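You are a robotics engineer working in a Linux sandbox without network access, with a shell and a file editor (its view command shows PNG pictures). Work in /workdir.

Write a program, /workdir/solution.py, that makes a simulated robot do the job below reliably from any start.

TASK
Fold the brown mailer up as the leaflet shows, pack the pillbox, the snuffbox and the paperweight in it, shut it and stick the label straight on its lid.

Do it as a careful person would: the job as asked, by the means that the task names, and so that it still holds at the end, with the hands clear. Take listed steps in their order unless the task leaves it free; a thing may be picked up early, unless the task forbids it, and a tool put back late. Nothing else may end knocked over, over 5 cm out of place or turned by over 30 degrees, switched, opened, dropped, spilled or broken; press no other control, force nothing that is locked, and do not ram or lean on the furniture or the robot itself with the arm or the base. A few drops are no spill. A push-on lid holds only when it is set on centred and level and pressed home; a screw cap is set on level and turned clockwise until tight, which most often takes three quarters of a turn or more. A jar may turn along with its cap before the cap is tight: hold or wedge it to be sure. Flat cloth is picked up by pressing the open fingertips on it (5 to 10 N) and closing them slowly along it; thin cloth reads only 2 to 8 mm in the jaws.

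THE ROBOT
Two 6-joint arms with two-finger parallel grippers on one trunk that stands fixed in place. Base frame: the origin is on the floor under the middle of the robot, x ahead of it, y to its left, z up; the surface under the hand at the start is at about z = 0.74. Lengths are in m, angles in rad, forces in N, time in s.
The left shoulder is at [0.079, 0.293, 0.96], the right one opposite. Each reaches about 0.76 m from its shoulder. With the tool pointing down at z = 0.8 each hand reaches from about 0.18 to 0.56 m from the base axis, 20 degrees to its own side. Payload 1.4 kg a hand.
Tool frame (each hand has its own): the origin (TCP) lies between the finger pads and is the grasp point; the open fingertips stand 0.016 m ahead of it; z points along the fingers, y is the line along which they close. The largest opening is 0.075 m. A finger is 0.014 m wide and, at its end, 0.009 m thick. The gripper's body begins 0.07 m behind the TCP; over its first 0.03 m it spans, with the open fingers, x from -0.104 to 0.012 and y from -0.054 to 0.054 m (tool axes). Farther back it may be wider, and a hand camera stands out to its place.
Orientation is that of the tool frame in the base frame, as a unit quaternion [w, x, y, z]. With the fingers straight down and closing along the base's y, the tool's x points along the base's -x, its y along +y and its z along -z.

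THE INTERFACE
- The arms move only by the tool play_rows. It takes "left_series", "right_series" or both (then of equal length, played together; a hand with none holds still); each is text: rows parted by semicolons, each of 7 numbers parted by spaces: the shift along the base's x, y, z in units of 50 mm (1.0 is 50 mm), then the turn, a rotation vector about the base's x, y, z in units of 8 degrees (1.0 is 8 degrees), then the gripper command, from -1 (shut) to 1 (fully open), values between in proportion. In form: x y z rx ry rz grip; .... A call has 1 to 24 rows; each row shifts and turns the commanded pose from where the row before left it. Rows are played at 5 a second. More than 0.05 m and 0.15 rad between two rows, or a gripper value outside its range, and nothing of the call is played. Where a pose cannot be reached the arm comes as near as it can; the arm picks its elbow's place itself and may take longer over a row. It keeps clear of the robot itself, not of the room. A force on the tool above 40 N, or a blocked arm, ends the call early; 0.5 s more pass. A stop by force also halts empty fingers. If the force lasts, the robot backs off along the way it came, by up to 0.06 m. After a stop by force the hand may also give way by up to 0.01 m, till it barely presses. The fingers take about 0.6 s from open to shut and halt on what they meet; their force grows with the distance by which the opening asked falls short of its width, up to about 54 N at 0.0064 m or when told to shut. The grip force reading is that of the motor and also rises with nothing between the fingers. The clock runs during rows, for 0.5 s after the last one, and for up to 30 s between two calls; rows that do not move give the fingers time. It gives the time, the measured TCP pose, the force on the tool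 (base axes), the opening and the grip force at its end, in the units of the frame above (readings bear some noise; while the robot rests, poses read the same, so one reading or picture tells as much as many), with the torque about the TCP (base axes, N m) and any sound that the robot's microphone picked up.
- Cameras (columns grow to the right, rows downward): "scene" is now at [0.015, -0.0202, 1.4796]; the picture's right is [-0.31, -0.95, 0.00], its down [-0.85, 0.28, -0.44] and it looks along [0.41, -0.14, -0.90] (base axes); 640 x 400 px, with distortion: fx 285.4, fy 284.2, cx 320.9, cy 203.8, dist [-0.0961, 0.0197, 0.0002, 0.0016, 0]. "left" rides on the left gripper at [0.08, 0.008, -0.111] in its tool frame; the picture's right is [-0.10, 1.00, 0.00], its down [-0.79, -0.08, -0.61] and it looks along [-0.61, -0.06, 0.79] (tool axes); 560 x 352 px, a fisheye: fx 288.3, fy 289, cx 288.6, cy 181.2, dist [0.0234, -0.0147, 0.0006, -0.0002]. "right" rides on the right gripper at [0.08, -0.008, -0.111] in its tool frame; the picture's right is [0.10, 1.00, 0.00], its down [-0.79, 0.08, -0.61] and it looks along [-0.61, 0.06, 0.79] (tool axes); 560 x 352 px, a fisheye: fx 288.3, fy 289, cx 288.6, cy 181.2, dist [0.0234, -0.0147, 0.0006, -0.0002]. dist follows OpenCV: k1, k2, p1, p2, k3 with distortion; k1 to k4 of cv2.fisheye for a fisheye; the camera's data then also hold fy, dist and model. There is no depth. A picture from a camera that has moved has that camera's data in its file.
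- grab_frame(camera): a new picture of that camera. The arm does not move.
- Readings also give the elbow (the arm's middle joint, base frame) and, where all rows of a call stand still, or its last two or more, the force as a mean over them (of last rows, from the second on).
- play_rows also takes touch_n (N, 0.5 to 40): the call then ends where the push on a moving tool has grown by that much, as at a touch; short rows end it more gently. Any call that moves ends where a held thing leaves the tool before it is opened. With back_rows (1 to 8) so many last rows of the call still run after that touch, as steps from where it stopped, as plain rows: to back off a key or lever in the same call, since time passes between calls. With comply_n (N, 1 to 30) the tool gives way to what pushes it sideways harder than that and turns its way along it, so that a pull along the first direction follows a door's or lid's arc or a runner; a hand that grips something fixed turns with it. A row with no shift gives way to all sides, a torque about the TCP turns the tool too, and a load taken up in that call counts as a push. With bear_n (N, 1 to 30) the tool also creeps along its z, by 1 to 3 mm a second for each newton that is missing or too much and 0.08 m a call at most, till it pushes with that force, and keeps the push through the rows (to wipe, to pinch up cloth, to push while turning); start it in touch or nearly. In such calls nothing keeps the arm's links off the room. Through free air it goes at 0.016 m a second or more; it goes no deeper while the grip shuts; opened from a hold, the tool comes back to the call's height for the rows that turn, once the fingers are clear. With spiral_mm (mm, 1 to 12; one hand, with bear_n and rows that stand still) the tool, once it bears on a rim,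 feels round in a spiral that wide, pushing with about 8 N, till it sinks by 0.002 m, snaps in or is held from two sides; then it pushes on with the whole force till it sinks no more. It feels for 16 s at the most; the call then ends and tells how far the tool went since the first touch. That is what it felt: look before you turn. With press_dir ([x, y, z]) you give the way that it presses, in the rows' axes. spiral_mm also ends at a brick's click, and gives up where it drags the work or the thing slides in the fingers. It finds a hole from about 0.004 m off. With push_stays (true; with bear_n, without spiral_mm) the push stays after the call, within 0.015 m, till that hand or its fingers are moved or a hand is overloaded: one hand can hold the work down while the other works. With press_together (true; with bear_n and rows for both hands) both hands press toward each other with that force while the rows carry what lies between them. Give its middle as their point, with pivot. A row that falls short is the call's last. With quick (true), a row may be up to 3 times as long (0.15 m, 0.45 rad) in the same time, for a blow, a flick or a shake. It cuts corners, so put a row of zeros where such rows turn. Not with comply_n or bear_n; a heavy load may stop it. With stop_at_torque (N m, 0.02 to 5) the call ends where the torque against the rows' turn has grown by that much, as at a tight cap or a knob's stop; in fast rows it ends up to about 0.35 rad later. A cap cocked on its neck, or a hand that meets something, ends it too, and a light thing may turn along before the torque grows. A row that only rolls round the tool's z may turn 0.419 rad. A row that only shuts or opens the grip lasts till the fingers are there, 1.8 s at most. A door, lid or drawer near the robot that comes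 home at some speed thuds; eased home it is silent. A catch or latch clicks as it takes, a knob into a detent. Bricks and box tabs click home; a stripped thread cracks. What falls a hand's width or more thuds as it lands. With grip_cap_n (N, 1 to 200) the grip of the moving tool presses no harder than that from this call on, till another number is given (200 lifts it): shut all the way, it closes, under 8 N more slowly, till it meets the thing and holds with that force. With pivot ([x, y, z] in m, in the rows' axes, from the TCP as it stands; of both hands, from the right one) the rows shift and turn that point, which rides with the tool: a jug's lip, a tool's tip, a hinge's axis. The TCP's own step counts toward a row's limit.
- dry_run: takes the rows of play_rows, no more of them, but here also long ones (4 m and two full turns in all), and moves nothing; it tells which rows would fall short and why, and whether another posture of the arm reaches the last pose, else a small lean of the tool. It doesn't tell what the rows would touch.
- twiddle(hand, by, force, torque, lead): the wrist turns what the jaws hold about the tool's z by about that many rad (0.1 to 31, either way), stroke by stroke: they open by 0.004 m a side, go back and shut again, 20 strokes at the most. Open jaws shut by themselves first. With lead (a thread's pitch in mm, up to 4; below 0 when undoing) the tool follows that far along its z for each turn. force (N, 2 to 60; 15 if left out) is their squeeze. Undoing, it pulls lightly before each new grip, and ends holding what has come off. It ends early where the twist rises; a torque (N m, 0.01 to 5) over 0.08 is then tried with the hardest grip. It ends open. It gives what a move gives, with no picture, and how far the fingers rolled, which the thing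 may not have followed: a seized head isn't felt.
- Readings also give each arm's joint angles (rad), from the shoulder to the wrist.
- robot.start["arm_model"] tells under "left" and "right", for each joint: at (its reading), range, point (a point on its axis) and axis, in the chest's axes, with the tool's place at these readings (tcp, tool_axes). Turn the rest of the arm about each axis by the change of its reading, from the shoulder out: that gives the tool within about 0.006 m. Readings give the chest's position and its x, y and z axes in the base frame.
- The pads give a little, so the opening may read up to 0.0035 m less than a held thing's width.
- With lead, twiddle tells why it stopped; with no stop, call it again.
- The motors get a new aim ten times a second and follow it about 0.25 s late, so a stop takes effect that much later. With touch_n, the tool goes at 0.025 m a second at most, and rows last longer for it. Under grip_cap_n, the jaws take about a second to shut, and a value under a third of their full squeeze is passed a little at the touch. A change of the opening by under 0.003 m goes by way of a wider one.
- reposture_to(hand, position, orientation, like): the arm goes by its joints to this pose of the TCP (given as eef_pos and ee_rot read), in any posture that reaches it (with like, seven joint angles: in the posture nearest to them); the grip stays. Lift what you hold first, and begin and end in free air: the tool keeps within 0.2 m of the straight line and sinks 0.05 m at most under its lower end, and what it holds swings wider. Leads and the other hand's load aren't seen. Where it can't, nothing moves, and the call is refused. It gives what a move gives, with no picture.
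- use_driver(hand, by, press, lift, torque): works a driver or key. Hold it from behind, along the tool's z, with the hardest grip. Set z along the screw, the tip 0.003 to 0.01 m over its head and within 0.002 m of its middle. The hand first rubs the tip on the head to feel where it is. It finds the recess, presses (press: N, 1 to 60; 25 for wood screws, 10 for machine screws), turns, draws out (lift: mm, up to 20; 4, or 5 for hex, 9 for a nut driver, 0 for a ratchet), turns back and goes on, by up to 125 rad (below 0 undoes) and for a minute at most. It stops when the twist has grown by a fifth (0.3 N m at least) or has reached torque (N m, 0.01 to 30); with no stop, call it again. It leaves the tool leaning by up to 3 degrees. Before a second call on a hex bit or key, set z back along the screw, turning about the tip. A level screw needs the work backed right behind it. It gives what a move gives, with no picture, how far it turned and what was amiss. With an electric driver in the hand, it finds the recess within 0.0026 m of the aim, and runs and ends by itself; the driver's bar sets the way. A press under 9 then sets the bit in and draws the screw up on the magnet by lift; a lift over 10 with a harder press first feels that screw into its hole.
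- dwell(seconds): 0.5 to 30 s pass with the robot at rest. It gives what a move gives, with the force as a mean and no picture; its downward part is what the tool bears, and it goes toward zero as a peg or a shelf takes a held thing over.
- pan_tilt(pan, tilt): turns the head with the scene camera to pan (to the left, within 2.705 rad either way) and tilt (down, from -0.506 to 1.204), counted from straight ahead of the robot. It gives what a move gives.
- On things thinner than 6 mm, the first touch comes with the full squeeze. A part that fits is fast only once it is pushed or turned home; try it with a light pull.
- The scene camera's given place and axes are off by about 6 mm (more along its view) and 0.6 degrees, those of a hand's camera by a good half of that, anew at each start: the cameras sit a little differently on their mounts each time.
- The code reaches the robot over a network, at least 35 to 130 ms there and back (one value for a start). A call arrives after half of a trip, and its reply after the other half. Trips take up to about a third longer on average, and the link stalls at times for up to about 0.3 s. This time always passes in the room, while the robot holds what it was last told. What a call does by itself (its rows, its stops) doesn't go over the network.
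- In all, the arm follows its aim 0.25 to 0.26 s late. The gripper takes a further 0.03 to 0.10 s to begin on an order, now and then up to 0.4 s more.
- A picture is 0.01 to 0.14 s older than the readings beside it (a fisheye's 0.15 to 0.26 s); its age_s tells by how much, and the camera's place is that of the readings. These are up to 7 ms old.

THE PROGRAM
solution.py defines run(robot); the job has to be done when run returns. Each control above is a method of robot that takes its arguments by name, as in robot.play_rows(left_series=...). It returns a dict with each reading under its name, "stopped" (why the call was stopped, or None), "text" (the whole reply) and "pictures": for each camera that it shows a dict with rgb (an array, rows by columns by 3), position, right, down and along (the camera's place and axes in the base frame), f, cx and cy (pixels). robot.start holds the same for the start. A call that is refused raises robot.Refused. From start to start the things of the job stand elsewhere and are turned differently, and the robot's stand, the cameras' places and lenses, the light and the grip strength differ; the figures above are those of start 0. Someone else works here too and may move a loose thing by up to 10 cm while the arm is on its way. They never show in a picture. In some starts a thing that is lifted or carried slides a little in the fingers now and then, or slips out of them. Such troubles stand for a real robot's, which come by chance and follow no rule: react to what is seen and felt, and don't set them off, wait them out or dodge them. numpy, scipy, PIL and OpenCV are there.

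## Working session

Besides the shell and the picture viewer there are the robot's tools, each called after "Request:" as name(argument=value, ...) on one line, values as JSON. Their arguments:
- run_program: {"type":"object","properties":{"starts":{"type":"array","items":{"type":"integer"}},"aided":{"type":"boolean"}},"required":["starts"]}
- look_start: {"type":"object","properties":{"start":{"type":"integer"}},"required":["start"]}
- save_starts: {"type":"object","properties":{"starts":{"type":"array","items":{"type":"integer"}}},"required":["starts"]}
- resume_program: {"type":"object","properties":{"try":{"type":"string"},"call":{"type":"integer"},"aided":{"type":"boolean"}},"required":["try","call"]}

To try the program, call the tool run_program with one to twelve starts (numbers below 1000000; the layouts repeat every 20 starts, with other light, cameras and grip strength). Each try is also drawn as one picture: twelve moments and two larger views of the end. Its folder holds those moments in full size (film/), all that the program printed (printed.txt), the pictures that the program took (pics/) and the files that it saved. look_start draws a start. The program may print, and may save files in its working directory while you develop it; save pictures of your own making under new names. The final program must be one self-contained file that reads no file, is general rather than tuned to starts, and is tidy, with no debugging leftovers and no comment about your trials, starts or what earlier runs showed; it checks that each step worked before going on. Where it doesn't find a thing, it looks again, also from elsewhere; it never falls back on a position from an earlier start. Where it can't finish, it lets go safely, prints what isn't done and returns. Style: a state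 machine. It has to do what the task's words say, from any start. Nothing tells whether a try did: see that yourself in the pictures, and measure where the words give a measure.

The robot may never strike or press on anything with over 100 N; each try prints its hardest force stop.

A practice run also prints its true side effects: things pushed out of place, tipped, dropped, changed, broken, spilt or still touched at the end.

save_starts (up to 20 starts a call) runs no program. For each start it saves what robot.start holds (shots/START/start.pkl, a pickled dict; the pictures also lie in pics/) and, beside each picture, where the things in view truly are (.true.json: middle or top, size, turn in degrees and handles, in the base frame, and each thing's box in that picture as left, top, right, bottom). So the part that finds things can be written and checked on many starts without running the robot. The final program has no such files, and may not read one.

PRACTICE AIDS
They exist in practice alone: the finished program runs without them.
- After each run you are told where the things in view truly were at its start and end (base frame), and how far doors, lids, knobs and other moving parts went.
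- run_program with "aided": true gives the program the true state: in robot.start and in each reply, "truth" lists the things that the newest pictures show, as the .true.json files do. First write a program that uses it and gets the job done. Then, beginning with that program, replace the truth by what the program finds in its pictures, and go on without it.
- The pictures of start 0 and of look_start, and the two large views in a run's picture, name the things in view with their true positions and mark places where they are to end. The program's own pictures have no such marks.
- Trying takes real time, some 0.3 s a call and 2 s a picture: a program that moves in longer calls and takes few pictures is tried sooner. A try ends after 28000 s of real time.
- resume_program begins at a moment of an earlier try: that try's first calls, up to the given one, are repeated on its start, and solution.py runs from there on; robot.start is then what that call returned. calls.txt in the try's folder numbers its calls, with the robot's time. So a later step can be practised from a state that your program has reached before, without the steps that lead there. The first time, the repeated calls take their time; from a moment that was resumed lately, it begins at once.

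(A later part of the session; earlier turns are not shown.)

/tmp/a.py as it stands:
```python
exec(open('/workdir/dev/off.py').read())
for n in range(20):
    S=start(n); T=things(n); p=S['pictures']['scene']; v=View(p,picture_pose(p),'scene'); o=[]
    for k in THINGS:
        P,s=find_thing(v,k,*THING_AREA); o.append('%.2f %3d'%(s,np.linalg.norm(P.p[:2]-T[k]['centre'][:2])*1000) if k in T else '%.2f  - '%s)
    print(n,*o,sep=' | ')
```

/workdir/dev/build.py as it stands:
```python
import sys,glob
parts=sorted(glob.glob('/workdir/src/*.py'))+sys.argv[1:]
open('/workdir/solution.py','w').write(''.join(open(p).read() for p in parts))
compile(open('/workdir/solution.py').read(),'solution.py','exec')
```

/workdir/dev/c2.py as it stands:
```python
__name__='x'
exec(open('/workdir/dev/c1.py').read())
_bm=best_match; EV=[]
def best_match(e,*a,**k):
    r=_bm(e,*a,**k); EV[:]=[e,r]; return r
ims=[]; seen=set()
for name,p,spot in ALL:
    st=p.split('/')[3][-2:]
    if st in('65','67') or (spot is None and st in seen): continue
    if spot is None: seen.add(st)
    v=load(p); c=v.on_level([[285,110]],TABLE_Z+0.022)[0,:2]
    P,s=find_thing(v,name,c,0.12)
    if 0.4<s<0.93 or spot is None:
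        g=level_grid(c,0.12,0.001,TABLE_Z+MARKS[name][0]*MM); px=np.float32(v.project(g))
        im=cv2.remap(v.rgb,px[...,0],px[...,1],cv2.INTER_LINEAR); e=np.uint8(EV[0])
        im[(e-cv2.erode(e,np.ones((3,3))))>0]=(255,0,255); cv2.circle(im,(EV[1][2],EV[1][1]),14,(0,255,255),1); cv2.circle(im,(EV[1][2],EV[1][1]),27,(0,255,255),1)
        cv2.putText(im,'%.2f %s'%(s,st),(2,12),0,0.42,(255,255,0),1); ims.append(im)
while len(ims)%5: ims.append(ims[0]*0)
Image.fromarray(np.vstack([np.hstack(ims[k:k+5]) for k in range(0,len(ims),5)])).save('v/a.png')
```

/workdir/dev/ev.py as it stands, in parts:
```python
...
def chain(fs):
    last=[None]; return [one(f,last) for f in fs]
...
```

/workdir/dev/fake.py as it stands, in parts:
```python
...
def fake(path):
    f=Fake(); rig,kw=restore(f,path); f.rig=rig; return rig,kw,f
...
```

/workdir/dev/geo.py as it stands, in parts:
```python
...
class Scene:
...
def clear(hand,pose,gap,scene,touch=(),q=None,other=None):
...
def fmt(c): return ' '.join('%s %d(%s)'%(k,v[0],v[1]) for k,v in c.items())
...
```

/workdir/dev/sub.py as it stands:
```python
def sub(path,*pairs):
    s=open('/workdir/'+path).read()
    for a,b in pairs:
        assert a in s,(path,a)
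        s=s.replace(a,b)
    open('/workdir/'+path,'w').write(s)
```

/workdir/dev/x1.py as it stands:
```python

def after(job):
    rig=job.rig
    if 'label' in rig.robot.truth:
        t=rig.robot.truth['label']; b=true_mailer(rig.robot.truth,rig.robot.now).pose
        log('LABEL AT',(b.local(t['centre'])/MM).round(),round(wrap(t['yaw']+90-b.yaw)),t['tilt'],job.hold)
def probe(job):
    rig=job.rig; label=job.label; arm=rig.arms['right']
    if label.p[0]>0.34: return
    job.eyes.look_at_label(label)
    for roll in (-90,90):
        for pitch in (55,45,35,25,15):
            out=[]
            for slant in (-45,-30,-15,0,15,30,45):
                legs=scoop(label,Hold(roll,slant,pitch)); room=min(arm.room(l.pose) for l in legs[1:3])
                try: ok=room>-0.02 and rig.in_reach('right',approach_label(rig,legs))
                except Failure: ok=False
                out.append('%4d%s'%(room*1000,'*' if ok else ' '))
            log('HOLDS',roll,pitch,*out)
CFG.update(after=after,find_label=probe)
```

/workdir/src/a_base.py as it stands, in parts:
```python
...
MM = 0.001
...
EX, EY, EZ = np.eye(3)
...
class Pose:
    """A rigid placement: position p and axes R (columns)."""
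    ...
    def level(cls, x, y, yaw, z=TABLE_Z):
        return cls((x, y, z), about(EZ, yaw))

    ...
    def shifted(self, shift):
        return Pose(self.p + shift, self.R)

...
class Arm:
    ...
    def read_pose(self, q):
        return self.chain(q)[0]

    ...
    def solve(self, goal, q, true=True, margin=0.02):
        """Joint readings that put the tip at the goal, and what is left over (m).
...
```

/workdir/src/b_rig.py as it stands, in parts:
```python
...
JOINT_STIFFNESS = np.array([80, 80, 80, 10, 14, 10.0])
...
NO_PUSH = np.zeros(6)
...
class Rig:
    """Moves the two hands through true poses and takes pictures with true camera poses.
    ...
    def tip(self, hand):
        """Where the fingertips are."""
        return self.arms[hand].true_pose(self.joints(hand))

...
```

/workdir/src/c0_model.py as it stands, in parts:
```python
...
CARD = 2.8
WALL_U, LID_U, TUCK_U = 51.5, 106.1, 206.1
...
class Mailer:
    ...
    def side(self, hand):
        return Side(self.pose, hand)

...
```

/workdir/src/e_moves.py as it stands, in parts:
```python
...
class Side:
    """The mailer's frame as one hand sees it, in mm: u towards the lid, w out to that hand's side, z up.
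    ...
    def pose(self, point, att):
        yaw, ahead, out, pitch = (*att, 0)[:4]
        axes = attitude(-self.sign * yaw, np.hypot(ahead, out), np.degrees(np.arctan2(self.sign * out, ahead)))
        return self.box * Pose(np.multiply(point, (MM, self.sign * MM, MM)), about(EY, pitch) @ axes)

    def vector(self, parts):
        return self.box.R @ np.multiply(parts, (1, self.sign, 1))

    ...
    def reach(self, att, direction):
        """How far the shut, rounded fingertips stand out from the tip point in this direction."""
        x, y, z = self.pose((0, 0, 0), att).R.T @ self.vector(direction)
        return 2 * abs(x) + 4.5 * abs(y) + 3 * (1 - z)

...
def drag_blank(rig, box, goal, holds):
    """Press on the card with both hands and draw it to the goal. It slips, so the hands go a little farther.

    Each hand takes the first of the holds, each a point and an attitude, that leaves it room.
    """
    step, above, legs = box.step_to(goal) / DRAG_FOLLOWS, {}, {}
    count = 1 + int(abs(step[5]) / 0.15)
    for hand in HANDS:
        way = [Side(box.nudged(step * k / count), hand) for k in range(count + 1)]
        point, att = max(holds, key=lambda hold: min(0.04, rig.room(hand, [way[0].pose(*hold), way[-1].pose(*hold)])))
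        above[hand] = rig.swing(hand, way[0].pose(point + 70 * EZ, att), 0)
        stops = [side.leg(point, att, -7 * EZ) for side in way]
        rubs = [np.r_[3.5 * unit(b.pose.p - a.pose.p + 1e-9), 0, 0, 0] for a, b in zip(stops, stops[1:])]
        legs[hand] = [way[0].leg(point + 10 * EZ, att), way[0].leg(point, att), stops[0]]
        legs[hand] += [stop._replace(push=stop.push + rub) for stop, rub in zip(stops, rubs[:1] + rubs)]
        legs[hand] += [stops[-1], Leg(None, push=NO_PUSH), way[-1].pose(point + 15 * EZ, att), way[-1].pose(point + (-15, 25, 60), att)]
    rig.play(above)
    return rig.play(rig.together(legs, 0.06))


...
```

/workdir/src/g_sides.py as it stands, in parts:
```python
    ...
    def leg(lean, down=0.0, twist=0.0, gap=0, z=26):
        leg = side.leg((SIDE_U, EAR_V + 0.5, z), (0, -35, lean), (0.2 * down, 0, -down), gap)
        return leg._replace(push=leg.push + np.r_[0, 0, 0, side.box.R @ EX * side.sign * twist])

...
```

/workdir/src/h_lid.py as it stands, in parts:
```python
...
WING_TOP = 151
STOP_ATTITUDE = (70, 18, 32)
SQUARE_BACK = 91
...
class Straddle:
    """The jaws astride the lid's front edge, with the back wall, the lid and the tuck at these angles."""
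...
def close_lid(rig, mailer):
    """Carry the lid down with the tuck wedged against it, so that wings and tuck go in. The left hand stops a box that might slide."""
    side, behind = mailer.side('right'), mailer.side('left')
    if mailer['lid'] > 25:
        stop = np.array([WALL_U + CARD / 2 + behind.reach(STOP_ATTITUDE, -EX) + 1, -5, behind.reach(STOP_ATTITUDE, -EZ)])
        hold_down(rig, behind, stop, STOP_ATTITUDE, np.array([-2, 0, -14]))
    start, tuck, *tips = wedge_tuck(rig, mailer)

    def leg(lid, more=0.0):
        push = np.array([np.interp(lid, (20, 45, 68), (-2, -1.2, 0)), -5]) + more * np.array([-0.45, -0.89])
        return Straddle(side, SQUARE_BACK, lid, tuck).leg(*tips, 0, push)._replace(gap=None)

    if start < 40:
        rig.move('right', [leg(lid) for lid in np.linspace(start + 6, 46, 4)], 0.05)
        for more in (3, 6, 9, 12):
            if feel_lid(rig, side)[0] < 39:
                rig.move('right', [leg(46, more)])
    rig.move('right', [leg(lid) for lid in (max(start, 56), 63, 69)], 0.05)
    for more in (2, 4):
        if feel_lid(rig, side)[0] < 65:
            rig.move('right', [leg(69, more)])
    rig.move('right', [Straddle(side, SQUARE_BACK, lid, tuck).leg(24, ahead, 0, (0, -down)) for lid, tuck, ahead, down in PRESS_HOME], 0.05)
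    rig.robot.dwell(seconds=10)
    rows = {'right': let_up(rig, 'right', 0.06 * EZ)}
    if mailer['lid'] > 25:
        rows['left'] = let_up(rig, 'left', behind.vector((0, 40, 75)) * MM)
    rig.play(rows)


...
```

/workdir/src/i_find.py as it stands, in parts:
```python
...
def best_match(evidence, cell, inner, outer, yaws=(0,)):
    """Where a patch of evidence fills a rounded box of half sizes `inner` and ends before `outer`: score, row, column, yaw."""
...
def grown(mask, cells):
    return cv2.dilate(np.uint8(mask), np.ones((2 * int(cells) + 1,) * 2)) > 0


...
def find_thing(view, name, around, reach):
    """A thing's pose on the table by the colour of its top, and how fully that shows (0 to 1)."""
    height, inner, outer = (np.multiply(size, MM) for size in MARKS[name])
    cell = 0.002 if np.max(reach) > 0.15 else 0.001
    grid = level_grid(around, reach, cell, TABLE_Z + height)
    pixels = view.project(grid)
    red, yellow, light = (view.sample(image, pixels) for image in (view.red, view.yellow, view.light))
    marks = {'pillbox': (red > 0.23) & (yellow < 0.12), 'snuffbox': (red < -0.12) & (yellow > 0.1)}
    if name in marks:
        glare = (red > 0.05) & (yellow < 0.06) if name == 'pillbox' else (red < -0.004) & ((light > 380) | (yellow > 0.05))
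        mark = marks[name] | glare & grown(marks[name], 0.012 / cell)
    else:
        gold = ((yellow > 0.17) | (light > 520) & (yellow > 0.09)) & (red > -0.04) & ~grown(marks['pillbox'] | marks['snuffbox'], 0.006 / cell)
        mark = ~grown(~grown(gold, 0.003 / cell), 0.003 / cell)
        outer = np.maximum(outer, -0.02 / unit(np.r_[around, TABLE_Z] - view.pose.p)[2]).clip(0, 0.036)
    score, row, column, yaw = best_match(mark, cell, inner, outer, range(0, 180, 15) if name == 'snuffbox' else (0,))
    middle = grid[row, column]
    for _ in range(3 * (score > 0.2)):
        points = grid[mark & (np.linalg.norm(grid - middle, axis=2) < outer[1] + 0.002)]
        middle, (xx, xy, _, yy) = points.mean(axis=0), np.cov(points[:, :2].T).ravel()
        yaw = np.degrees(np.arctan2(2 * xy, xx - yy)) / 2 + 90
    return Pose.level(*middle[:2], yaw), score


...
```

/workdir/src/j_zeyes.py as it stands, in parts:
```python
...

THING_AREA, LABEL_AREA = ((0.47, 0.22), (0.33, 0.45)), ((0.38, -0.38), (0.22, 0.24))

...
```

View /workdir/v/b.png

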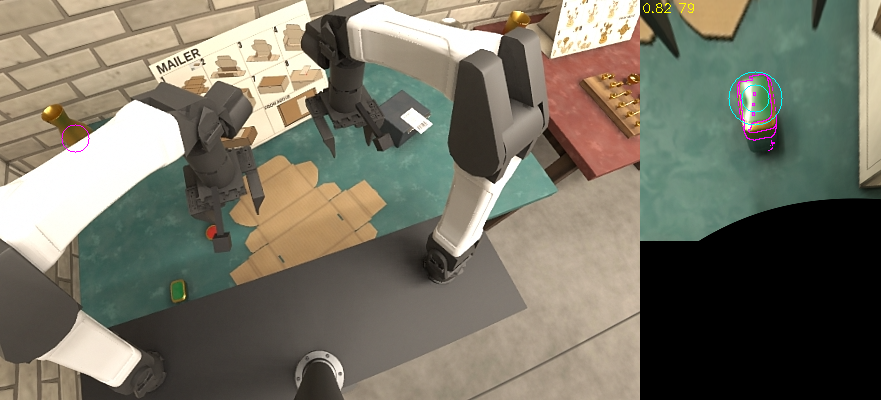

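```bash
cd /workdir; python3 - <<'EOF'
import sys; sys.path.insert(0,'/workdir/dev')
from sub import sub
sub('src/i_find.py',("glare = (red > 0.05) & (yellow < 0.06) if name == 'pillbox' else (red < -0.004) & ((light > 380) | (yellow > 0.05))",
"glare = (light > 380) & ((red > 0.05) & (yellow < 0.06) if name == 'pillbox' else red < -0.004)"),
("""        gold = ((yellow > 0.17) | (light > 520) & (yellow > 0.09)) & (red > -0.04) & ~grown(marks['pillbox'] | marks['snuffbox'], 0.006 / cell)
        mark = ~grown(~grown(gold, 0.003 / cell), 0.003 / cell)
""","""        mark = ((yellow > 0.17) | (light > 520) & (yellow > 0.09)) & (red > -0.04) & ~grown(marks['pillbox'] | marks['snuffbox'], 0.006 / cell)
"""),
("    score, row, column, yaw = best_match(mark,","    mark = ~grown(~grown(mark, 0.003 / cell), 0.003 / cell)\n    score, row, column, yaw = best_match(mark,"))
sub('src/j_zeyes.py',("((0.47, 0.22), (0.33, 0.45))","((0.44, 0.2), (0.29, 0.42))"))
sub('dev/c2.py',("        g=level_grid","        print(st,name,s,P.p*1000,P.yaw)\n        g=level_grid"))
EOF
python3 dev/c2.py; python3 /tmp/a.py | tr '\n' ';'; cat > /tmp/c.py <<'EOF'
exec(open('/workdir/dev/fake.py').read())
def other(lp,lg,rp,rg,pl=NO_PUSH,pr=NO_PUSH):
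    Q={}
    for h,p,push in (('left',lp,pl),('right',rp,pr)):
        q=ARMS[h].solve(p,ARMS[h].home,true=False)[0]; tip,P,A=ARMS[h].chain(q); Q[h]=q+np.c_[np.cross(A,tip.p-P),A]@push/JOINT_STIFFNESS
    sc=Scene(box,{'front':90,'back':91,'lid':45,'tuck':78,'left wing':88,'right wing':88,'left outer':90,'right outer':90,'left top':88,'right top':88,'left inner':92,'right inner':92,'left back ear':90,'right back ear':90})
    c=clear('right',ARMS['right'].read_pose(Q['right']),rg,sc,q=Q['right'],other=('left',ARMS['left'].read_pose(Q['left']),lg,Q['left']))[0]
    cl=clear('left',lp,0,sc,touch=('back',))[0]
    return c['other'],cl
box=Pose.level(0.392,0.02,0); side,behind=Side(box,'right'),Side(box,'left')
for w,att in ((-5,(70,18,32)),(10,(70,18,38)),(20,(70,18,40)),(20,(70,22,45)),(30,(70,18,45)),(20,(60,22,45))):
    stop=behind.leg(np.array([WALL_U+CARD/2+behind.reach(att,-EX)+1,w,behind.reach(att,-EZ)]),att,(-2,0,-14)); out=[]
    for lid in (33,42,52):
        f=Straddle(side,91,lid+0.5,70).leg(27,26,8); g=Straddle(side,91,lid,124).leg(27,31,2,(8,-3))
        out+=['%d'%other(stop.pose,0,p,gp,stop.push,ps)[0][0] for p,gp,ps in ((f.pose.shifted(side.vector((-8,25,45))*MM),f.gap,NO_PUSH),(f.pose.shifted(.016*EZ),f.gap,NO_PUSH),(f.pose,f.gap,NO_PUSH),(g.pose,g.gap,g.push))]+['|']
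    print(w,att,*out,fmt(other(stop.pose,0,f.pose,0)[1]))
EOF
python3 /tmp/c.py
```

```text
/workdir/runs/089_start60 6 0
/workdir/runs/089_start65 7 6
/workdir/runs/089_start74 7 6
79 snuffbox 0.8683489561080933 [506.6 152.8 740. ] 5.650797726176222
0 | 1.00   5 | 1.00   6 | 0.77   8;1 | 1.00  12 | 1.00  14 | 0.99  12;2 | 0.99   6 | 1.00   4 | 1.00   5;3 | 1.00   3 | 1.00   2 | 0.97   4;4 | 0.90  12 | 0.02 293 | 1.00  10;5 | 1.00   7 | 1.00   6 | 1.00   4;6 | 1.00   3 | 0.88   6 | 0.06   5;7 | 1.00   7 | 1.00   7 | 0.16  10;8 | 0.99  10 | 1.00   8 | 1.00  10;9 | 0.97  13 | 1.00  12 | 1.00   8;10 | 1.00  13 | 1.00  11 | 1.00  11;11 | 1.00   8 | 1.00   6 | 1.00   8;12 | 0.99   6 | 1.00   6 | 1.00   5;13 | 0.99   3 | 1.00   4 | 0.99   4;14 | 1.00   2 | 1.00   0 | 1.00   2;15 | 1.00  13 | 1.00   8 | 1.00  10;16 | 1.00  26 | 1.00  28 | 0.00 618;17 | 0.99   9 | 1.00   7 | 1.00   6;18 | 1.00   7 | 1.00   8 | 0.98   7;19 | 1.00  14 | 1.00  15 | 1.00  14;-5 (70, 18, 32) 46 26 19 12 | 46 26 21 15 | 45 27 23 15 | reach 21(j4) card 3(finger/lid) table 41(cam) block 142(link)
10 (70, 18, 38) 49 28 24 15 | 51 31 25 19 | 48 32 28 22 | reach 28(j4) card 3(finger/lid) table 27(cam) block 151(link)
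20 (70, 18, 40) 52 31 25 23 | 52 33 30 27 | 53 34 32 30 | reach 29(j4) card 2(finger/lid) table 22(cam) block 155(link)
20 (70, 22, 45) 60 41 35 36 | 62 42 39 39 | 62 42 40 42 | reach 21(j4) card 5(finger/lid) table 9(cam) block 147(link)
30 (70, 18, 45) 61 35 28 37 | 60 36 33 39 | 63 38 35 42 | reach 31(j4) card 1(finger/lid) table 10(cam) block 158(link)
20 (60, 22, 45) 74 51 46 44 | 76 53 47 49 | 75 53 49 54 | reach 19(j4) card 5(finger/lid) table 18(cam) block 135(link)
```

```bash
cd /workdir; python3 - <<'EOF'
import sys; sys.path.insert(0,'/workdir/dev')
from sub import sub
sub('src/h_lid.py',("STOP_ATTITUDE = (70, 18, 32)","STOP_ATTITUDE = (62, 21, 42)"),("-EX) + 1, -5, behind","-EX) + 1, 10, behind"))
sub('dev/x1.py',("CFG.update(after=after,find_label=probe)","CFG.update(after=after)"))
EOF
(python3 dev/dry.py 0 2>&1 | tail -32 | cut -c1-170) ; python3 dev/build.py dev/harness.py dev/x1.py
```

```text
  pick snuffbox [573. 230. 740.] Grasp(yaw=-48.0, lean=30, width=0.034)
clear_table/fly:3                      l.block 2(cam)
  pick paperweight [346. 192. 740.] Grasp(yaw=-15, lean=30, width=0.038)
clear_table/pick:4                     l.block 6(cam)
  pick pillbox [241. 110. 740.] Grasp(yaw=-90, lean=30, width=0.04)
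clear_table/pick:4                     l.block 7(finger)
Traceback (most recent call last):
  File "/workdir/dev/dry.py", line 75, in <module>
    out,low,job=dry(int(sys.argv[1]),float(sys.argv[2]) if len(sys.argv)>2 else None)
                ~~~^^^^^^^^^^^^^^^^^^^^^^^^^^^^^^^^^^^^^^^^^^^^^^^^^^^^^^^^^^^^^^^^^^
  File "/workdir/dev/dry.py", line 68, in dry
    W['state']=state; nxt=getattr(job,state)(); state=nxt and nxt.__name__
                          ~~~~~~~~~~~~~~~~~~^^
  File "<string>", line 2161, in centre_blank
  File "/workdir/dev/dry.py", line 11, in w
    def w(rig,box,goal,*a,k=k): saved[k](rig,box,goal,*a); W['m']=Mailer(goal,W['m'].angles)
                                ~~~~~~~~^^^^^^^^^^^^^^^^^
  File "<string>", line 1097, in drag_blank
  File "<string>", line 1026, in pose
ValueError: operands could not be broadcast together with shapes (6,) (3,) 
```

```bash
cd /workdir; sed -i 's/way\[-1\].pose(point + (-15, 25, 60), att)\]/way[-1].pose(np.add(point, (-15, 25, 60)), att)]/' src/e_moves.py; (python3 dev/dry.py 0 > /tmp/d0.txt 2>&1 & python3 dev/dry.py 12 > /tmp/d12.txt 2>&1; wait); tail -32 /tmp/d0.txt | cut -c1-150; tail -12 /tmp/d12.txt | cut -c1-150; python3 dev/build.py dev/harness.py dev/x1.py
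```

```text
  pick snuffbox [573. 230. 740.] Grasp(yaw=-48.0, lean=30, width=0.034)
clear_table/fly:3                      l.block 2(cam)
  pick paperweight [346. 192. 740.] Grasp(yaw=-15, lean=30, width=0.038)
clear_table/pick:4                     l.block 6(cam)
  pick pillbox [241. 110. 740.] Grasp(yaw=-90, lean=30, width=0.04)
clear_table/pick:4                     l.block 7(finger)
    detour fold_ears press_over right 11 13
    detour fold_ears press_over left 11 13
    detour fold_sides fly right 6 8
    detour fold_sides fly left 6 8
  pick pillbox [545. 325. 740.] Grasp(yaw=-15, lean=35, width=0.04)
  pick paperweight [395. 325. 740.] Grasp(yaw=-15, lean=35, width=0.038)
  pick snuffbox [470. 325. 740.] Grasp(yaw=-15.0, lean=29, width=0.034)
fold_wings/fold_wing:14                l.lim 5(j4) real 11(cam)
    detour fold_tuck fly right 14 16
stick_label/hold_down:6                l.card -3(tip/lid)
layout 0 middle 0.000 Hold(roll=-90, slant=0, pitch=55) []
    detour fold_ears press_over right 11 13
fold_sides/hold_down:6                 l.card -1(link)
fold_sides/leave_floor:2               l.card -1(link)
    detour fold_sides fly right 6 8
  pick pillbox [470.  446.8 740. ] Grasp(yaw=-15, lean=35, width=0.04)
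  pick paperweight [395.  446.8 740. ] Grasp(yaw=-15, lean=35, width=0.038)
  pick snuffbox [545.  446.8 740. ] Grasp(yaw=-15.0, lean=29, width=0.034)
    detour fold_tuck fly right 14 16
take_label/take_label:3                r.block 1(finger)
take_label/take_label:4                r.block 4(finger)
stick_label/hold_down:6                l.card -3(tip/lid)
layout 12 middle 0.122 Hold(roll=90, slant=0, pitch=55) []
```

Request:
run_program(starts=[80,81,82,83,84,85,86,87,88,89,90,92], aided=true)

```text
start 80: the program ran to its end; ended at 1107 s after 504 calls; force stops 1, the hardest at 40 N; side effects: none; picture: runs/091_start80/film.png
truly, at the start (base frame, m): brown mailer middle [0.33, -0.073, 0.741], turned -83.0 degrees; pillbox middle [0.241, 0.11, 0.751], turned -53.0 degrees; brown mailer inside top [0.333, -0.073, 0.743], turned -83.0 degrees; snuffbox middle [0.573, 0.23, 0.751], turned 42.0 degrees; paperweight middle [0.346, 0.192, 0.751], turned 153.0 degrees; label middle [0.425, -0.435, 0.815], turned -109.0 degrees; brown mailer left wall top middle [0.311, 0.083, 0.741], turned to -0.0 degrees (shut 90.0, open 0.0); brown mailer left inner wall middle [0.308, 0.113, 0.742], turned to 0.0 degrees (shut 90.0, open 0.0); brown mailer left outer wall middle [0.315, 0.052, 0.741], turned to -0.0 degrees (shut 90.0, open 0.0); brown mailer left front ear middle [0.239, 0.035, 0.742], turned to 0.0 degrees (shut 90.0, open 0.0); brown mailer front wall middle [0.251, -0.082, 0.742], turned to 0.0 degrees (shut 90.0, open 0.0); brown mailer left back ear middle [0.393, 0.052, 0.741], turned to 0.0 degrees (shut 90.0, open 0.0); brown mailer right front ear middle [0.266, -0.199, 0.741], turned to -0.0 degrees (shut 90.0, open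 0.0); brown mailer right outer wall middle [0.344, -0.198, 0.741], turned to -0.0 degrees (shut 90.0, open 0.0); brown mailer back wall middle [0.408, -0.064, 0.741], turned to 0.0 degrees (shut 90.0, open 0.0); brown mailer right wall top middle [0.348, -0.229, 0.741], turned to -0.0 degrees (shut 90.0, open 0.0)
truly, at the end (base frame, m): label middle [0.425, -0.435, 0.815], turned -109.0 degrees; brown mailer right wall top middle [0.392, -0.095, 0.797], turned to 85.8 degrees (shut 90.0, open 0.0); brown mailer left wall top middle [0.399, 0.095, 0.797], turned to 82.4 degrees (shut 90.0, open 0.0); brown mailer right lid wing middle [0.393, -0.088, 0.774], turned to 88.9 degrees (shut 90.0, open 0.0); brown mailer left lid wing middle [0.399, 0.087, 0.774], turned to 88.9 degrees (shut 90.0, open 0.0); brown mailer right outer wall middle [0.392, -0.099, 0.769], turned to 89.5 degrees (shut 90.0, open 0.0); brown mailer left outer wall middle [0.399, 0.098, 0.769], turned to 89.5 degrees (shut 90.0, open 0.0); brown mailer right inner wall middle [0.393, -0.092, 0.77], turned to 93.4 degrees (shut 90.0, open 0.0); brown mailer left inner wall middle [0.399, 0.091, 0.771], turned to 96.8 degrees (shut 90.0, open 0.0); brown mailer lid middle [0.396, 0.0, 0.794], turned to 91.2 degrees (shut 90.0, open 0.0); brown mailer front wall middle [0.342, 0.002, 0.769], turned to 86.4 degrees (shut 90.0, open 0.0); brown mailer tuck flap middle [0.347, 0.001, 0.768], turned to 88.2 degrees (shut 90.0, open 0.0); brown mailer back wall middle [0.446, -0.002, 0.769], turned to 91.4 degrees (shut 90.0, open 0.0); label feeder middle [0.468, -0.45, 0.777], turned -109.0 degrees; leaflet middle [0.714, -0.126, 0.873], turned -84.0 degrees
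truly, parts that move: brown mailer left wall top turns from 90 (shut) to 0 (open) degrees: -0 at the start, -0.6 to 99.2 on the way, 82.4 at the end; brown mailer left inner wall turns from 90 (shut) to 0 (open) degrees: 0 at the start, 0 to 109.6 on the way, 96.8 at the end; brown mailer left outer wall turns from 90 (shut) to 0 (open) degrees: -0 at the start, -0 to 90.5 on the way, 89.5 at the end; brown mailer left front ear turns from 90 (shut) to 0 (open) degrees: 0 at the start, -24.8 to 144.1 on the way, 89.4 at the end; brown mailer front wall turns from 90 (shut) to 0 (open) degrees: 0 at the start, 0 to 147.1 on the way, 86.4 at the end; brown mailer left back ear turns from 90 (shut) to 0 (open) degrees: 0 at the start, -49 to 143.9 on the way, 89.5 at the end; brown mailer right front ear turns from 90 (shut) to 0 (open) degrees: -0 at the start, -24.8 to 151.3 on the way, 89.4 at the end; brown mailer right outer wall turns from 90 (shut) to 0 (open) degrees: -0 at the start, -0 to 90.6 on the way, 89.5 at the end
FAILURE shut_lid could not shut the lid
end t=1106 cpu=114 F=86 B=91 lid=91 tuck=88 Lw=89 Rw=89 | (395.6 -0.3 -2.0)

start 81: the program ran to its end; ended at 990 s after 490 calls; force stops 1, the hardest at 40 N; side effects: none; picture: runs/091_start81/film.png
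truly, at the start (base frame, m): brown mailer middle [0.332, 0.015, 0.741], turned -101.0 degrees; pillbox middle [0.419, 0.37, 0.751], turned -180.0 degrees; brown mailer inside top [0.336, 0.014, 0.743], turned -101.0 degrees; snuffbox middle [0.407, 0.28, 0.751], turned 41.0 degrees; paperweight middle [0.547, 0.294, 0.751], turned 164.0 degrees; label middle [0.478, -0.236, 0.815], turned -115.0 degrees; brown mailer right front ear middle [0.234, -0.086, 0.741], turned to -0.0 degrees (shut 90.0, open 0.0); brown mailer front wall middle [0.254, 0.03, 0.741], turned to 0.0 degrees (shut 90.0, open 0.0); brown mailer right outer wall middle [0.308, -0.109, 0.741], turned to -0.0 degrees (shut 90.0, open 0.0); brown mailer right wall top middle [0.303, -0.139, 0.741], turned to -0.0 degrees (shut 90.0, open 0.0); brown mailer right inner wall middle [0.297, -0.169, 0.741], turned to 0.0 degrees (shut 90.0, open 0.0); brown mailer right back ear middle [0.386, -0.115, 0.741], turned to 0.0 degrees (shut 90.0, open 0.0); brown mailer back wall middle [0.41, 0.0, 0.741], turned to -0.0 degrees (shut 90.0, open 0.0); brown mailer left front ear middle [0.277, 0.145, 0.741], turned to -0.0 degrees (shut 90.0, open 0.0); brown mailer left outer wall middle [0.355, 0.139, 0.741], turned to -0.0 degrees (shut 90.0, open 0.0); brown mailer right lid wing middle [0.466, -0.119, 0.741], turned to 0.0 degrees (shut 90.0, open 0.0)
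truly, at the end (base frame, m): label middle [0.441, -0.029, 0.798], turned -60.0 degrees; label feeder middle [0.519, -0.256, 0.777], turned -115.0 degrees; brown mailer left wall top middle [0.376, 0.073, 0.797], turned to 80.9 degrees (shut 90.0, open 0.0); brown mailer left outer wall middle [0.375, 0.076, 0.769], turned to 89.6 degrees (shut 90.0, open 0.0); brown mailer left inner wall middle [0.378, 0.07, 0.771], turned to 98.2 degrees (shut 90.0, open 0.0); brown mailer left lid wing middle [0.38, 0.067, 0.776], turned to 88.8 degrees (shut 90.0, open 0.0); brown mailer right wall top middle [0.472, -0.091, 0.797], turned to 83.2 degrees (shut 90.0, open 0.0); brown mailer right outer wall middle [0.473, -0.094, 0.769], turned to 89.5 degrees (shut 90.0, open 0.0); brown mailer right lid wing middle [0.468, -0.085, 0.776], turned to 88.8 degrees (shut 90.0, open 0.0); brown mailer right inner wall middle [0.47, -0.088, 0.771], turned to 96.0 degrees (shut 90.0, open 0.0); brown mailer front wall middle [0.379, -0.035, 0.769], turned to 88.9 degrees (shut 90.0, open 0.0); brown mailer tuck flap middle [0.382, -0.034, 0.771], turned to 90.1 degrees (shut 90.0, open 0.0)
truly, parts that move: brown mailer right front ear turns from 90 (shut) to 0 (open) degrees: -0 at the start, -27.8 to 147.8 on the way, 89.4 at the end; brown mailer front wall turns from 90 (shut) to 0 (open) degrees: 0 at the start, 0 to 148.4 on the way, 88.9 at the end; brown mailer right outer wall turns from 90 (shut) to 0 (open) degrees: -0 at the start, -0 to 90.6 on the way, 89.5 at the end; brown mailer right wall top turns from 90 (shut) to 0 (open) degrees: -0 at the start, -0.6 to 99.1 on the way, 83.2 at the end; brown mailer right inner wall turns from 90 (shut) to 0 (open) degrees: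 0 at the start, 0 to 110.2 on the way, 96 at the end; brown mailer right back ear turns from 90 (shut) to 0 (open) degrees: 0 at the start, -46.7 to 149.1 on the way, 89.5 at the end; brown mailer back wall turns from 90 (shut) to 0 (open) degrees: -0 at the start, -0 to 143.4 on the way, 91.4 at the end; brown mailer left front ear turns from 90 (shut) to 0 (open) degrees: -0 at the start, -27.8 to 151.1 on the way, 89.4 at the end
end t=989 cpu=94 F=89 B=91 lid=90 tuck=90 Lw=89 Rw=89 | (424.0 -9.0 30.2)

start 82: the program ran to its end; ended at 1081 s after 502 calls; force stops 1, the hardest at 40 N; side effects: none; picture: runs/091_start82/film.png
truly, at the start (base frame, m): brown mailer middle [0.262, -0.159, 0.741], turned -86.0 degrees; pillbox middle [0.466, 0.242, 0.751], turned 96.0 degrees; brown mailer inside top [0.266, -0.158, 0.743], turned -86.0 degrees; snuffbox middle [0.224, 0.207, 0.751], turned 72.0 degrees; paperweight middle [0.438, 0.104, 0.751], turned -84.0 degrees; label middle [0.438, -0.447, 0.815], turned -83.0 degrees; brown mailer back wall middle [0.341, -0.154, 0.741], turned to -0.0 degrees (shut 90.0, open 0.0); brown mailer right back ear middle [0.347, -0.271, 0.741], turned to 0.0 degrees (shut 90.0, open 0.0); brown mailer left inner wall middle [0.25, 0.028, 0.741], turned to -0.0 degrees (shut 90.0, open 0.0); brown mailer right outer wall middle [0.271, -0.284, 0.741], turned to -0.0 degrees (shut 90.0, open 0.0); brown mailer lid middle [0.419, -0.149, 0.741], turned to -0.0 degrees (shut 90.0, open 0.0); brown mailer right lid wing middle [0.426, -0.255, 0.741], turned to 0.0 degrees (shut 90.0, open 0.0); brown mailer left wall top middle [0.252, -0.002, 0.741], turned to -0.0 degrees (shut 90.0, open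 0.0); brown mailer left back ear middle [0.332, -0.037, 0.741], turned to 0.0 degrees (shut 90.0, open 0.0); brown mailer right wall top middle [0.273, -0.315, 0.741], turned to -0.0 degrees (shut 90.0, open 0.0); brown mailer left outer wall middle [0.254, -0.033, 0.741], turned to -0.0 degrees (shut 90.0, open 0.0)
truly, at the end (base frame, m): label middle [0.438, -0.447, 0.815], turned -83.0 degrees; brown mailer left wall top middle [0.396, 0.094, 0.797], turned to 82.1 degrees (shut 90.0, open 0.0); brown mailer right wall top middle [0.39, -0.097, 0.797], turned to 86.1 degrees (shut 90.0, open 0.0); brown mailer left lid wing middle [0.396, 0.086, 0.774], turned to 88.9 degrees (shut 90.0, open 0.0); brown mailer left outer wall middle [0.396, 0.097, 0.769], turned to 89.5 degrees (shut 90.0, open 0.0); brown mailer left inner wall middle [0.396, 0.09, 0.771], turned to 97.1 degrees (shut 90.0, open 0.0); brown mailer right lid wing middle [0.391, -0.089, 0.774], turned to 88.9 degrees (shut 90.0, open 0.0); brown mailer right outer wall middle [0.39, -0.1, 0.769], turned to 89.5 degrees (shut 90.0, open 0.0); brown mailer right inner wall middle [0.39, -0.093, 0.77], turned to 93.1 degrees (shut 90.0, open 0.0); brown mailer lid middle [0.393, -0.001, 0.794], turned to 91.3 degrees (shut 90.0, open 0.0); brown mailer front wall middle [0.339, 0.0, 0.769], turned to 85.9 degrees (shut 90.0, open 0.0); brown mailer tuck flap middle [0.344, 0.0, 0.768], turned to 88.2 degrees (shut 90.0, open 0.0); label feeder middle [0.483, -0.442, 0.777], turned -83.0 degrees; leaflet middle [0.699, -0.085, 0.873], turned -90.0 degrees
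truly, parts that move: brown mailer back wall turns from 90 (shut) to 0 (open) degrees: -0 at the start, -0 to 150.9 on the way, 91.4 at the end; brown mailer right back ear turns from 90 (shut) to 0 (open) degrees: 0 at the start, -45.4 to 144.1 on the way, 89.4 at the end; brown mailer left inner wall turns from 90 (shut) to 0 (open) degrees: -0 at the start, -0 to 109.8 on the way, 97.1 at the end; brown mailer right outer wall turns from 90 (shut) to 0 (open) degrees: -0 at the start, -0 to 90.6 on the way, 89.5 at the end; brown mailer lid turns from 90 (shut) to 0 (open) degrees: -0 at the start, -1.8 to 91.3 on the way, 91.3 at the end; brown mailer right lid wing turns from 90 (shut) to 0 (open) degrees: 0 at the start, -0.4 to 144.3 on the way, 88.9 at the end; brown mailer left wall top turns from 90 (shut) to 0 (open) degrees: -0 at the start, -0.8 to 99.2 on the way, 82.1 at the end; brown mailer left back ear turns from 90 (shut) to 0 (open) degrees: 0 at the start, -45.9 to 148.5 on the way, 89.5 at the end
FAILURE shut_lid could not shut the lid
end t=1081 cpu=108 F=86 B=91 lid=91 tuck=88 Lw=89 Rw=89 | (392.9 -1.5 -1.8)

start 83: the program ran to its end; ended at 997 s after 496 calls; force stops 1, the hardest at 40 N; side effects: none; picture: runs/091_start83/film.png
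truly, at the start (base frame, m): brown mailer middle [0.41, -0.106, 0.741], turned -65.0 degrees; pillbox middle [0.456, 0.249, 0.751], turned -122.0 degrees; brown mailer inside top [0.414, -0.104, 0.743], turned -65.0 degrees; snuffbox middle [0.718, 0.213, 0.751], turned 43.0 degrees; paperweight middle [0.605, 0.156, 0.751], turned -146.0 degrees; label middle [0.408, -0.481, 0.815], turned -69.0 degrees; label feeder middle [0.451, -0.465, 0.777], turned -69.0 degrees; brown mailer right front ear middle [0.388, -0.245, 0.741], turned to -0.0 degrees (shut 90.0, open 0.0); brown mailer right inner wall middle [0.488, -0.276, 0.741], turned to 0.0 degrees (shut 90.0, open 0.0); brown mailer right wall top middle [0.475, -0.249, 0.741], turned to -0.0 degrees (shut 90.0, open 0.0); brown mailer right outer wall middle [0.463, -0.221, 0.741], turned to -0.0 degrees (shut 90.0, open 0.0); brown mailer front wall middle [0.338, -0.139, 0.741], turned to 0.0 degrees (shut 90.0, open 0.0)
truly, at the end (base frame, m): label middle [0.44, -0.014, 0.798], turned -59.0 degrees; label feeder middle [0.451, -0.465, 0.777], turned -69.0 degrees; brown mailer left wall top middle [0.373, 0.087, 0.797], turned to 82.4 degrees (shut 90.0, open 0.0); brown mailer left outer wall middle [0.372, 0.09, 0.769], turned to 89.5 degrees (shut 90.0, open 0.0); brown mailer left inner wall middle [0.375, 0.084, 0.771], turned to 96.8 degrees (shut 90.0, open 0.0); brown mailer left lid wing middle [0.377, 0.081, 0.777], turned to 88.8 degrees (shut 90.0, open 0.0); brown mailer right wall top middle [0.468, -0.078, 0.797], turned to 87.0 degrees (shut 90.0, open 0.0); brown mailer right outer wall middle [0.469, -0.081, 0.769], turned to 89.5 degrees (shut 90.0, open 0.0); brown mailer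 right lid wing middle [0.463, -0.071, 0.776], turned to 88.8 degrees (shut 90.0, open 0.0); brown mailer right inner wall middle [0.466, -0.075, 0.77], turned to 92.3 degrees (shut 90.0, open 0.0)
truly, parts that move: brown mailer right front ear turns from 90 (shut) to 0 (open) degrees: -0 at the start, -23.4 to 152.7 on the way, 89.4 at the end; brown mailer right inner wall turns from 90 (shut) to 0 (open) degrees: 0 at the start, 0 to 102.8 on the way, 92.3 at the end; brown mailer right wall top turns from 90 (shut) to 0 (open) degrees: -0 at the start, -0.4 to 98.3 on the way, 87 at the end; brown mailer right outer wall turns from 90 (shut) to 0 (open) degrees: -0 at the start, -0 to 90.6 on the way, 89.5 at the end; brown mailer front wall turns from 90 (shut) to 0 (open) degrees: 0 at the start, 0 to 146.6 on the way, 88.7 at the end; brown mailer left inner wall turns from 90 (shut) to 0 (open) degrees: -0 at the start, -0 to 109.2 on the way, 96.8 at the end; brown mailer right back ear turns from 90 (shut) to 0 (open) degrees: 0 at the start, -50.5 to 151.4 on the way, 89.4 at the end; brown mailer left front ear turns from 90 (shut) to 0 (open) degrees: -0 at the start, -23.4 to 151.1 on the way, 89.4 at the end
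end t=997 cpu=103 F=89 B=91 lid=89 tuck=91 Lw=89 Rw=89 | (420.5 4.5 29.8)

start 84: the program ran to its end; ended at 1071 s after 508 calls; force stops 0; side effects: none; picture: runs/091_start84/film.png
truly, at the start (base frame, m): brown mailer middle [0.245, -0.082, 0.741], turned -72.0 degrees; pillbox middle [0.333, 0.146, 0.751], turned 63.0 degrees; brown mailer inside top [0.249, -0.081, 0.743], turned -72.0 degrees; snuffbox middle [0.218, 0.257, 0.751], turned -94.0 degrees; paperweight middle [0.431, 0.085, 0.751], turned 139.0 degrees; label middle [0.445, -0.456, 0.815], turned -68.0 degrees; brown mailer left back ear middle [0.283, 0.054, 0.741], turned to 0.0 degrees (shut 90.0, open 0.0); brown mailer left lid wing middle [0.362, 0.068, 0.741], turned to 0.0 degrees (shut 90.0, open 0.0); brown mailer right outer wall middle [0.284, -0.202, 0.741], turned to -0.0 degrees (shut 90.0, open 0.0); brown mailer right back ear middle [0.355, -0.17, 0.741], turned to 0.0 degrees (shut 90.0, open 0.0); brown mailer left inner wall middle [0.188, 0.096, 0.741], turned to -0.0 degrees (shut 90.0, open 0.0); brown mailer right wall top middle [0.293, -0.231, 0.741], turned to -0.0 degrees (shut 90.0, open 0.0); brown mailer left wall top middle [0.197, 0.067, 0.741], turned to -0.0 degrees (shut 90.0, open 0.0); brown mailer left outer wall middle [0.207, 0.038, 0.741], turned to -0.0 degrees (shut 90.0, open 0.0); brown mailer back wall middle [0.321, -0.058, 0.741], turned to -0.0 degrees (shut 90.0, open 0.0); brown mailer right inner wall middle [0.302, -0.26, 0.741], turned to 0.0 degrees (shut 90.0, open 0.0)
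truly, at the end (base frame, m): label middle [0.436, -0.03, 0.796], turned -59.0 degrees; label feeder middle [0.487, -0.438, 0.777], turned -67.0 degrees; brown mailer left wall top middle [0.366, 0.075, 0.797], turned to 84.3 degrees (shut 90.0, open 0.0); brown mailer left outer wall middle [0.364, 0.078, 0.769], turned to 89.5 degrees (shut 90.0, open 0.0); brown mailer left inner wall middle [0.367, 0.072, 0.77], turned to 95.0 degrees (shut 90.0, open 0.0); brown mailer left lid wing middle [0.37, 0.069, 0.774], turned to 88.9 degrees (shut 90.0, open 0.0); brown mailer right wall top middle [0.463, -0.088, 0.797], turned to 82.6 degrees (shut 90.0, open 0.0); brown mailer right outer wall middle [0.465, -0.091, 0.769], turned to 89.5 degrees (shut 90.0, open 0.0); brown mailer right inner wall middle [0.461, -0.085, 0.771], turned to 96.6 degrees (shut 90.0, open 0.0); brown mailer front wall middle [0.37, -0.033, 0.769], turned to 88.5 degrees (shut 90.0, open 0.0)
truly, parts that move: brown mailer left back ear turns from 90 (shut) to 0 (open) degrees: 0 at the start, -51.2 to 155.5 on the way, 89.4 at the end; brown mailer left lid wing turns from 90 (shut) to 0 (open) degrees: 0 at the start, 0 to 144.6 on the way, 88.9 at the end; brown mailer right outer wall turns from 90 (shut) to 0 (open) degrees: -0 at the start, -0.1 to 90.7 on the way, 89.5 at the end; brown mailer right back ear turns from 90 (shut) to 0 (open) degrees: 0 at the start, -51 to 151.4 on the way, 89.4 at the end; brown mailer left inner wall turns from 90 (shut) to 0 (open) degrees: -0 at the start, -0 to 110.8 on the way, 95 at the end; brown mailer right wall top turns from 90 (shut) to 0 (open) degrees: -0 at the start, -0.4 to 99.5 on the way, 82.6 at the end; brown mailer left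 wall top turns from 90 (shut) to 0 (open) degrees: -0 at the start, -0.8 to 99.4 on the way, 84.3 at the end; brown mailer left outer wall turns from 90 (shut) to 0 (open) degrees: -0 at the start, -0.1 to 90.5 on the way, 89.5 at the end
end t=1071 cpu=101 F=88 B=91 lid=91 tuck=88 Lw=89 Rw=89 | (414.4 -6.5 30.8)

start 85: the program ran to its end; ended at 1094 s after 485 calls; force stops 0; side effects: none; picture: runs/091_start85/film.png
truly, at the start (base frame, m): brown mailer middle [0.257, -0.151, 0.741], turned -115.0 degrees; pillbox middle [0.526, 0.141, 0.751], turned 35.0 degrees; brown mailer inside top [0.26, -0.153, 0.743], turned -115.0 degrees; snuffbox middle [0.26, 0.148, 0.751], turned 128.0 degrees; paperweight middle [0.482, 0.062, 0.751], turned 169.0 degrees; label middle [0.345, -0.448, 0.815], turned -75.0 degrees; brown mailer right back ear middle [0.278, -0.29, 0.741], turned to 0.0 degrees (shut 90.0, open 0.0); brown mailer back wall middle [0.329, -0.184, 0.741], turned to -0.0 degrees (shut 90.0, open 0.0); brown mailer right lid wing middle [0.354, -0.314, 0.741], turned to 0.0 degrees (shut 90.0, open 0.0); brown mailer lid middle [0.399, -0.217, 0.741], turned to -0.0 degrees (shut 90.0, open 0.0); brown mailer right outer wall middle [0.204, -0.265, 0.741], turned to -0.0 degrees (shut 90.0, open 0.0); brown mailer right wall top middle [0.191, -0.293, 0.741], turned to -0.0 degrees (shut 90.0, open 0.0); brown mailer right inner wall middle [0.178, -0.32, 0.741], turned to 0.0 degrees (shut 90.0, open 0.0); brown mailer tuck flap middle [0.466, -0.248, 0.741], turned to -0.0 degrees (shut 90.0, open 0.0); label feeder middle [0.389, -0.436, 0.777], turned -75.0 degrees; brown mailer right front ear middle [0.137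, -0.225, 0.741], turned to -0.0 degrees (shut 90.0, open 0.0)
truly, at the end (base frame, m): label middle [0.345, -0.448, 0.815], turned -75.0 degrees; brown mailer right wall top middle [0.395, -0.095, 0.797], turned to 83.9 degrees (shut 90.0, open 0.0); brown mailer left wall top middle [0.391, 0.095, 0.797], turned to 82.4 degrees (shut 90.0, open 0.0); brown mailer right lid wing middle [0.395, -0.087, 0.774], turned to 88.9 degrees (shut 90.0, open 0.0); brown mailer right outer wall middle [0.395, -0.098, 0.769], turned to 89.5 degrees (shut 90.0, open 0.0); brown mailer right inner wall middle [0.395, -0.091, 0.771], turned to 95.3 degrees (shut 90.0, open 0.0); brown mailer left lid wing middle [0.392, 0.087, 0.774], turned to 88.9 degrees (shut 90.0, open 0.0); brown mailer left outer wall middle [0.391, 0.099, 0.769], turned to 89.5 degrees (shut 90.0, open 0.0); brown mailer left inner wall middle [0.391, 0.091, 0.771], turned to 96.8 degrees (shut 90.0, open 0.0); brown mailer lid middle [0.393, 0.0, 0.794], turned to 91.3 degrees (shut 90.0, open 0.0); brown mailer front wall middle [0.34, -0.001, 0.769], turned to 86.2 degrees (shut 90.0, open 0.0); brown mailer tuck flap middle [0.344, -0.001, 0.768], turned to 88.2 degrees (shut 90.0, open 0.0); brown mailer back wall middle [0.444, 0.001, 0.769], turned to 91.4 degrees (shut 90.0, open 0.0); label feeder middle [0.389, -0.436, 0.777], turned -75.0 degrees; leaflet middle [0.699, -0.042, 0.873], turned -86.0 degrees
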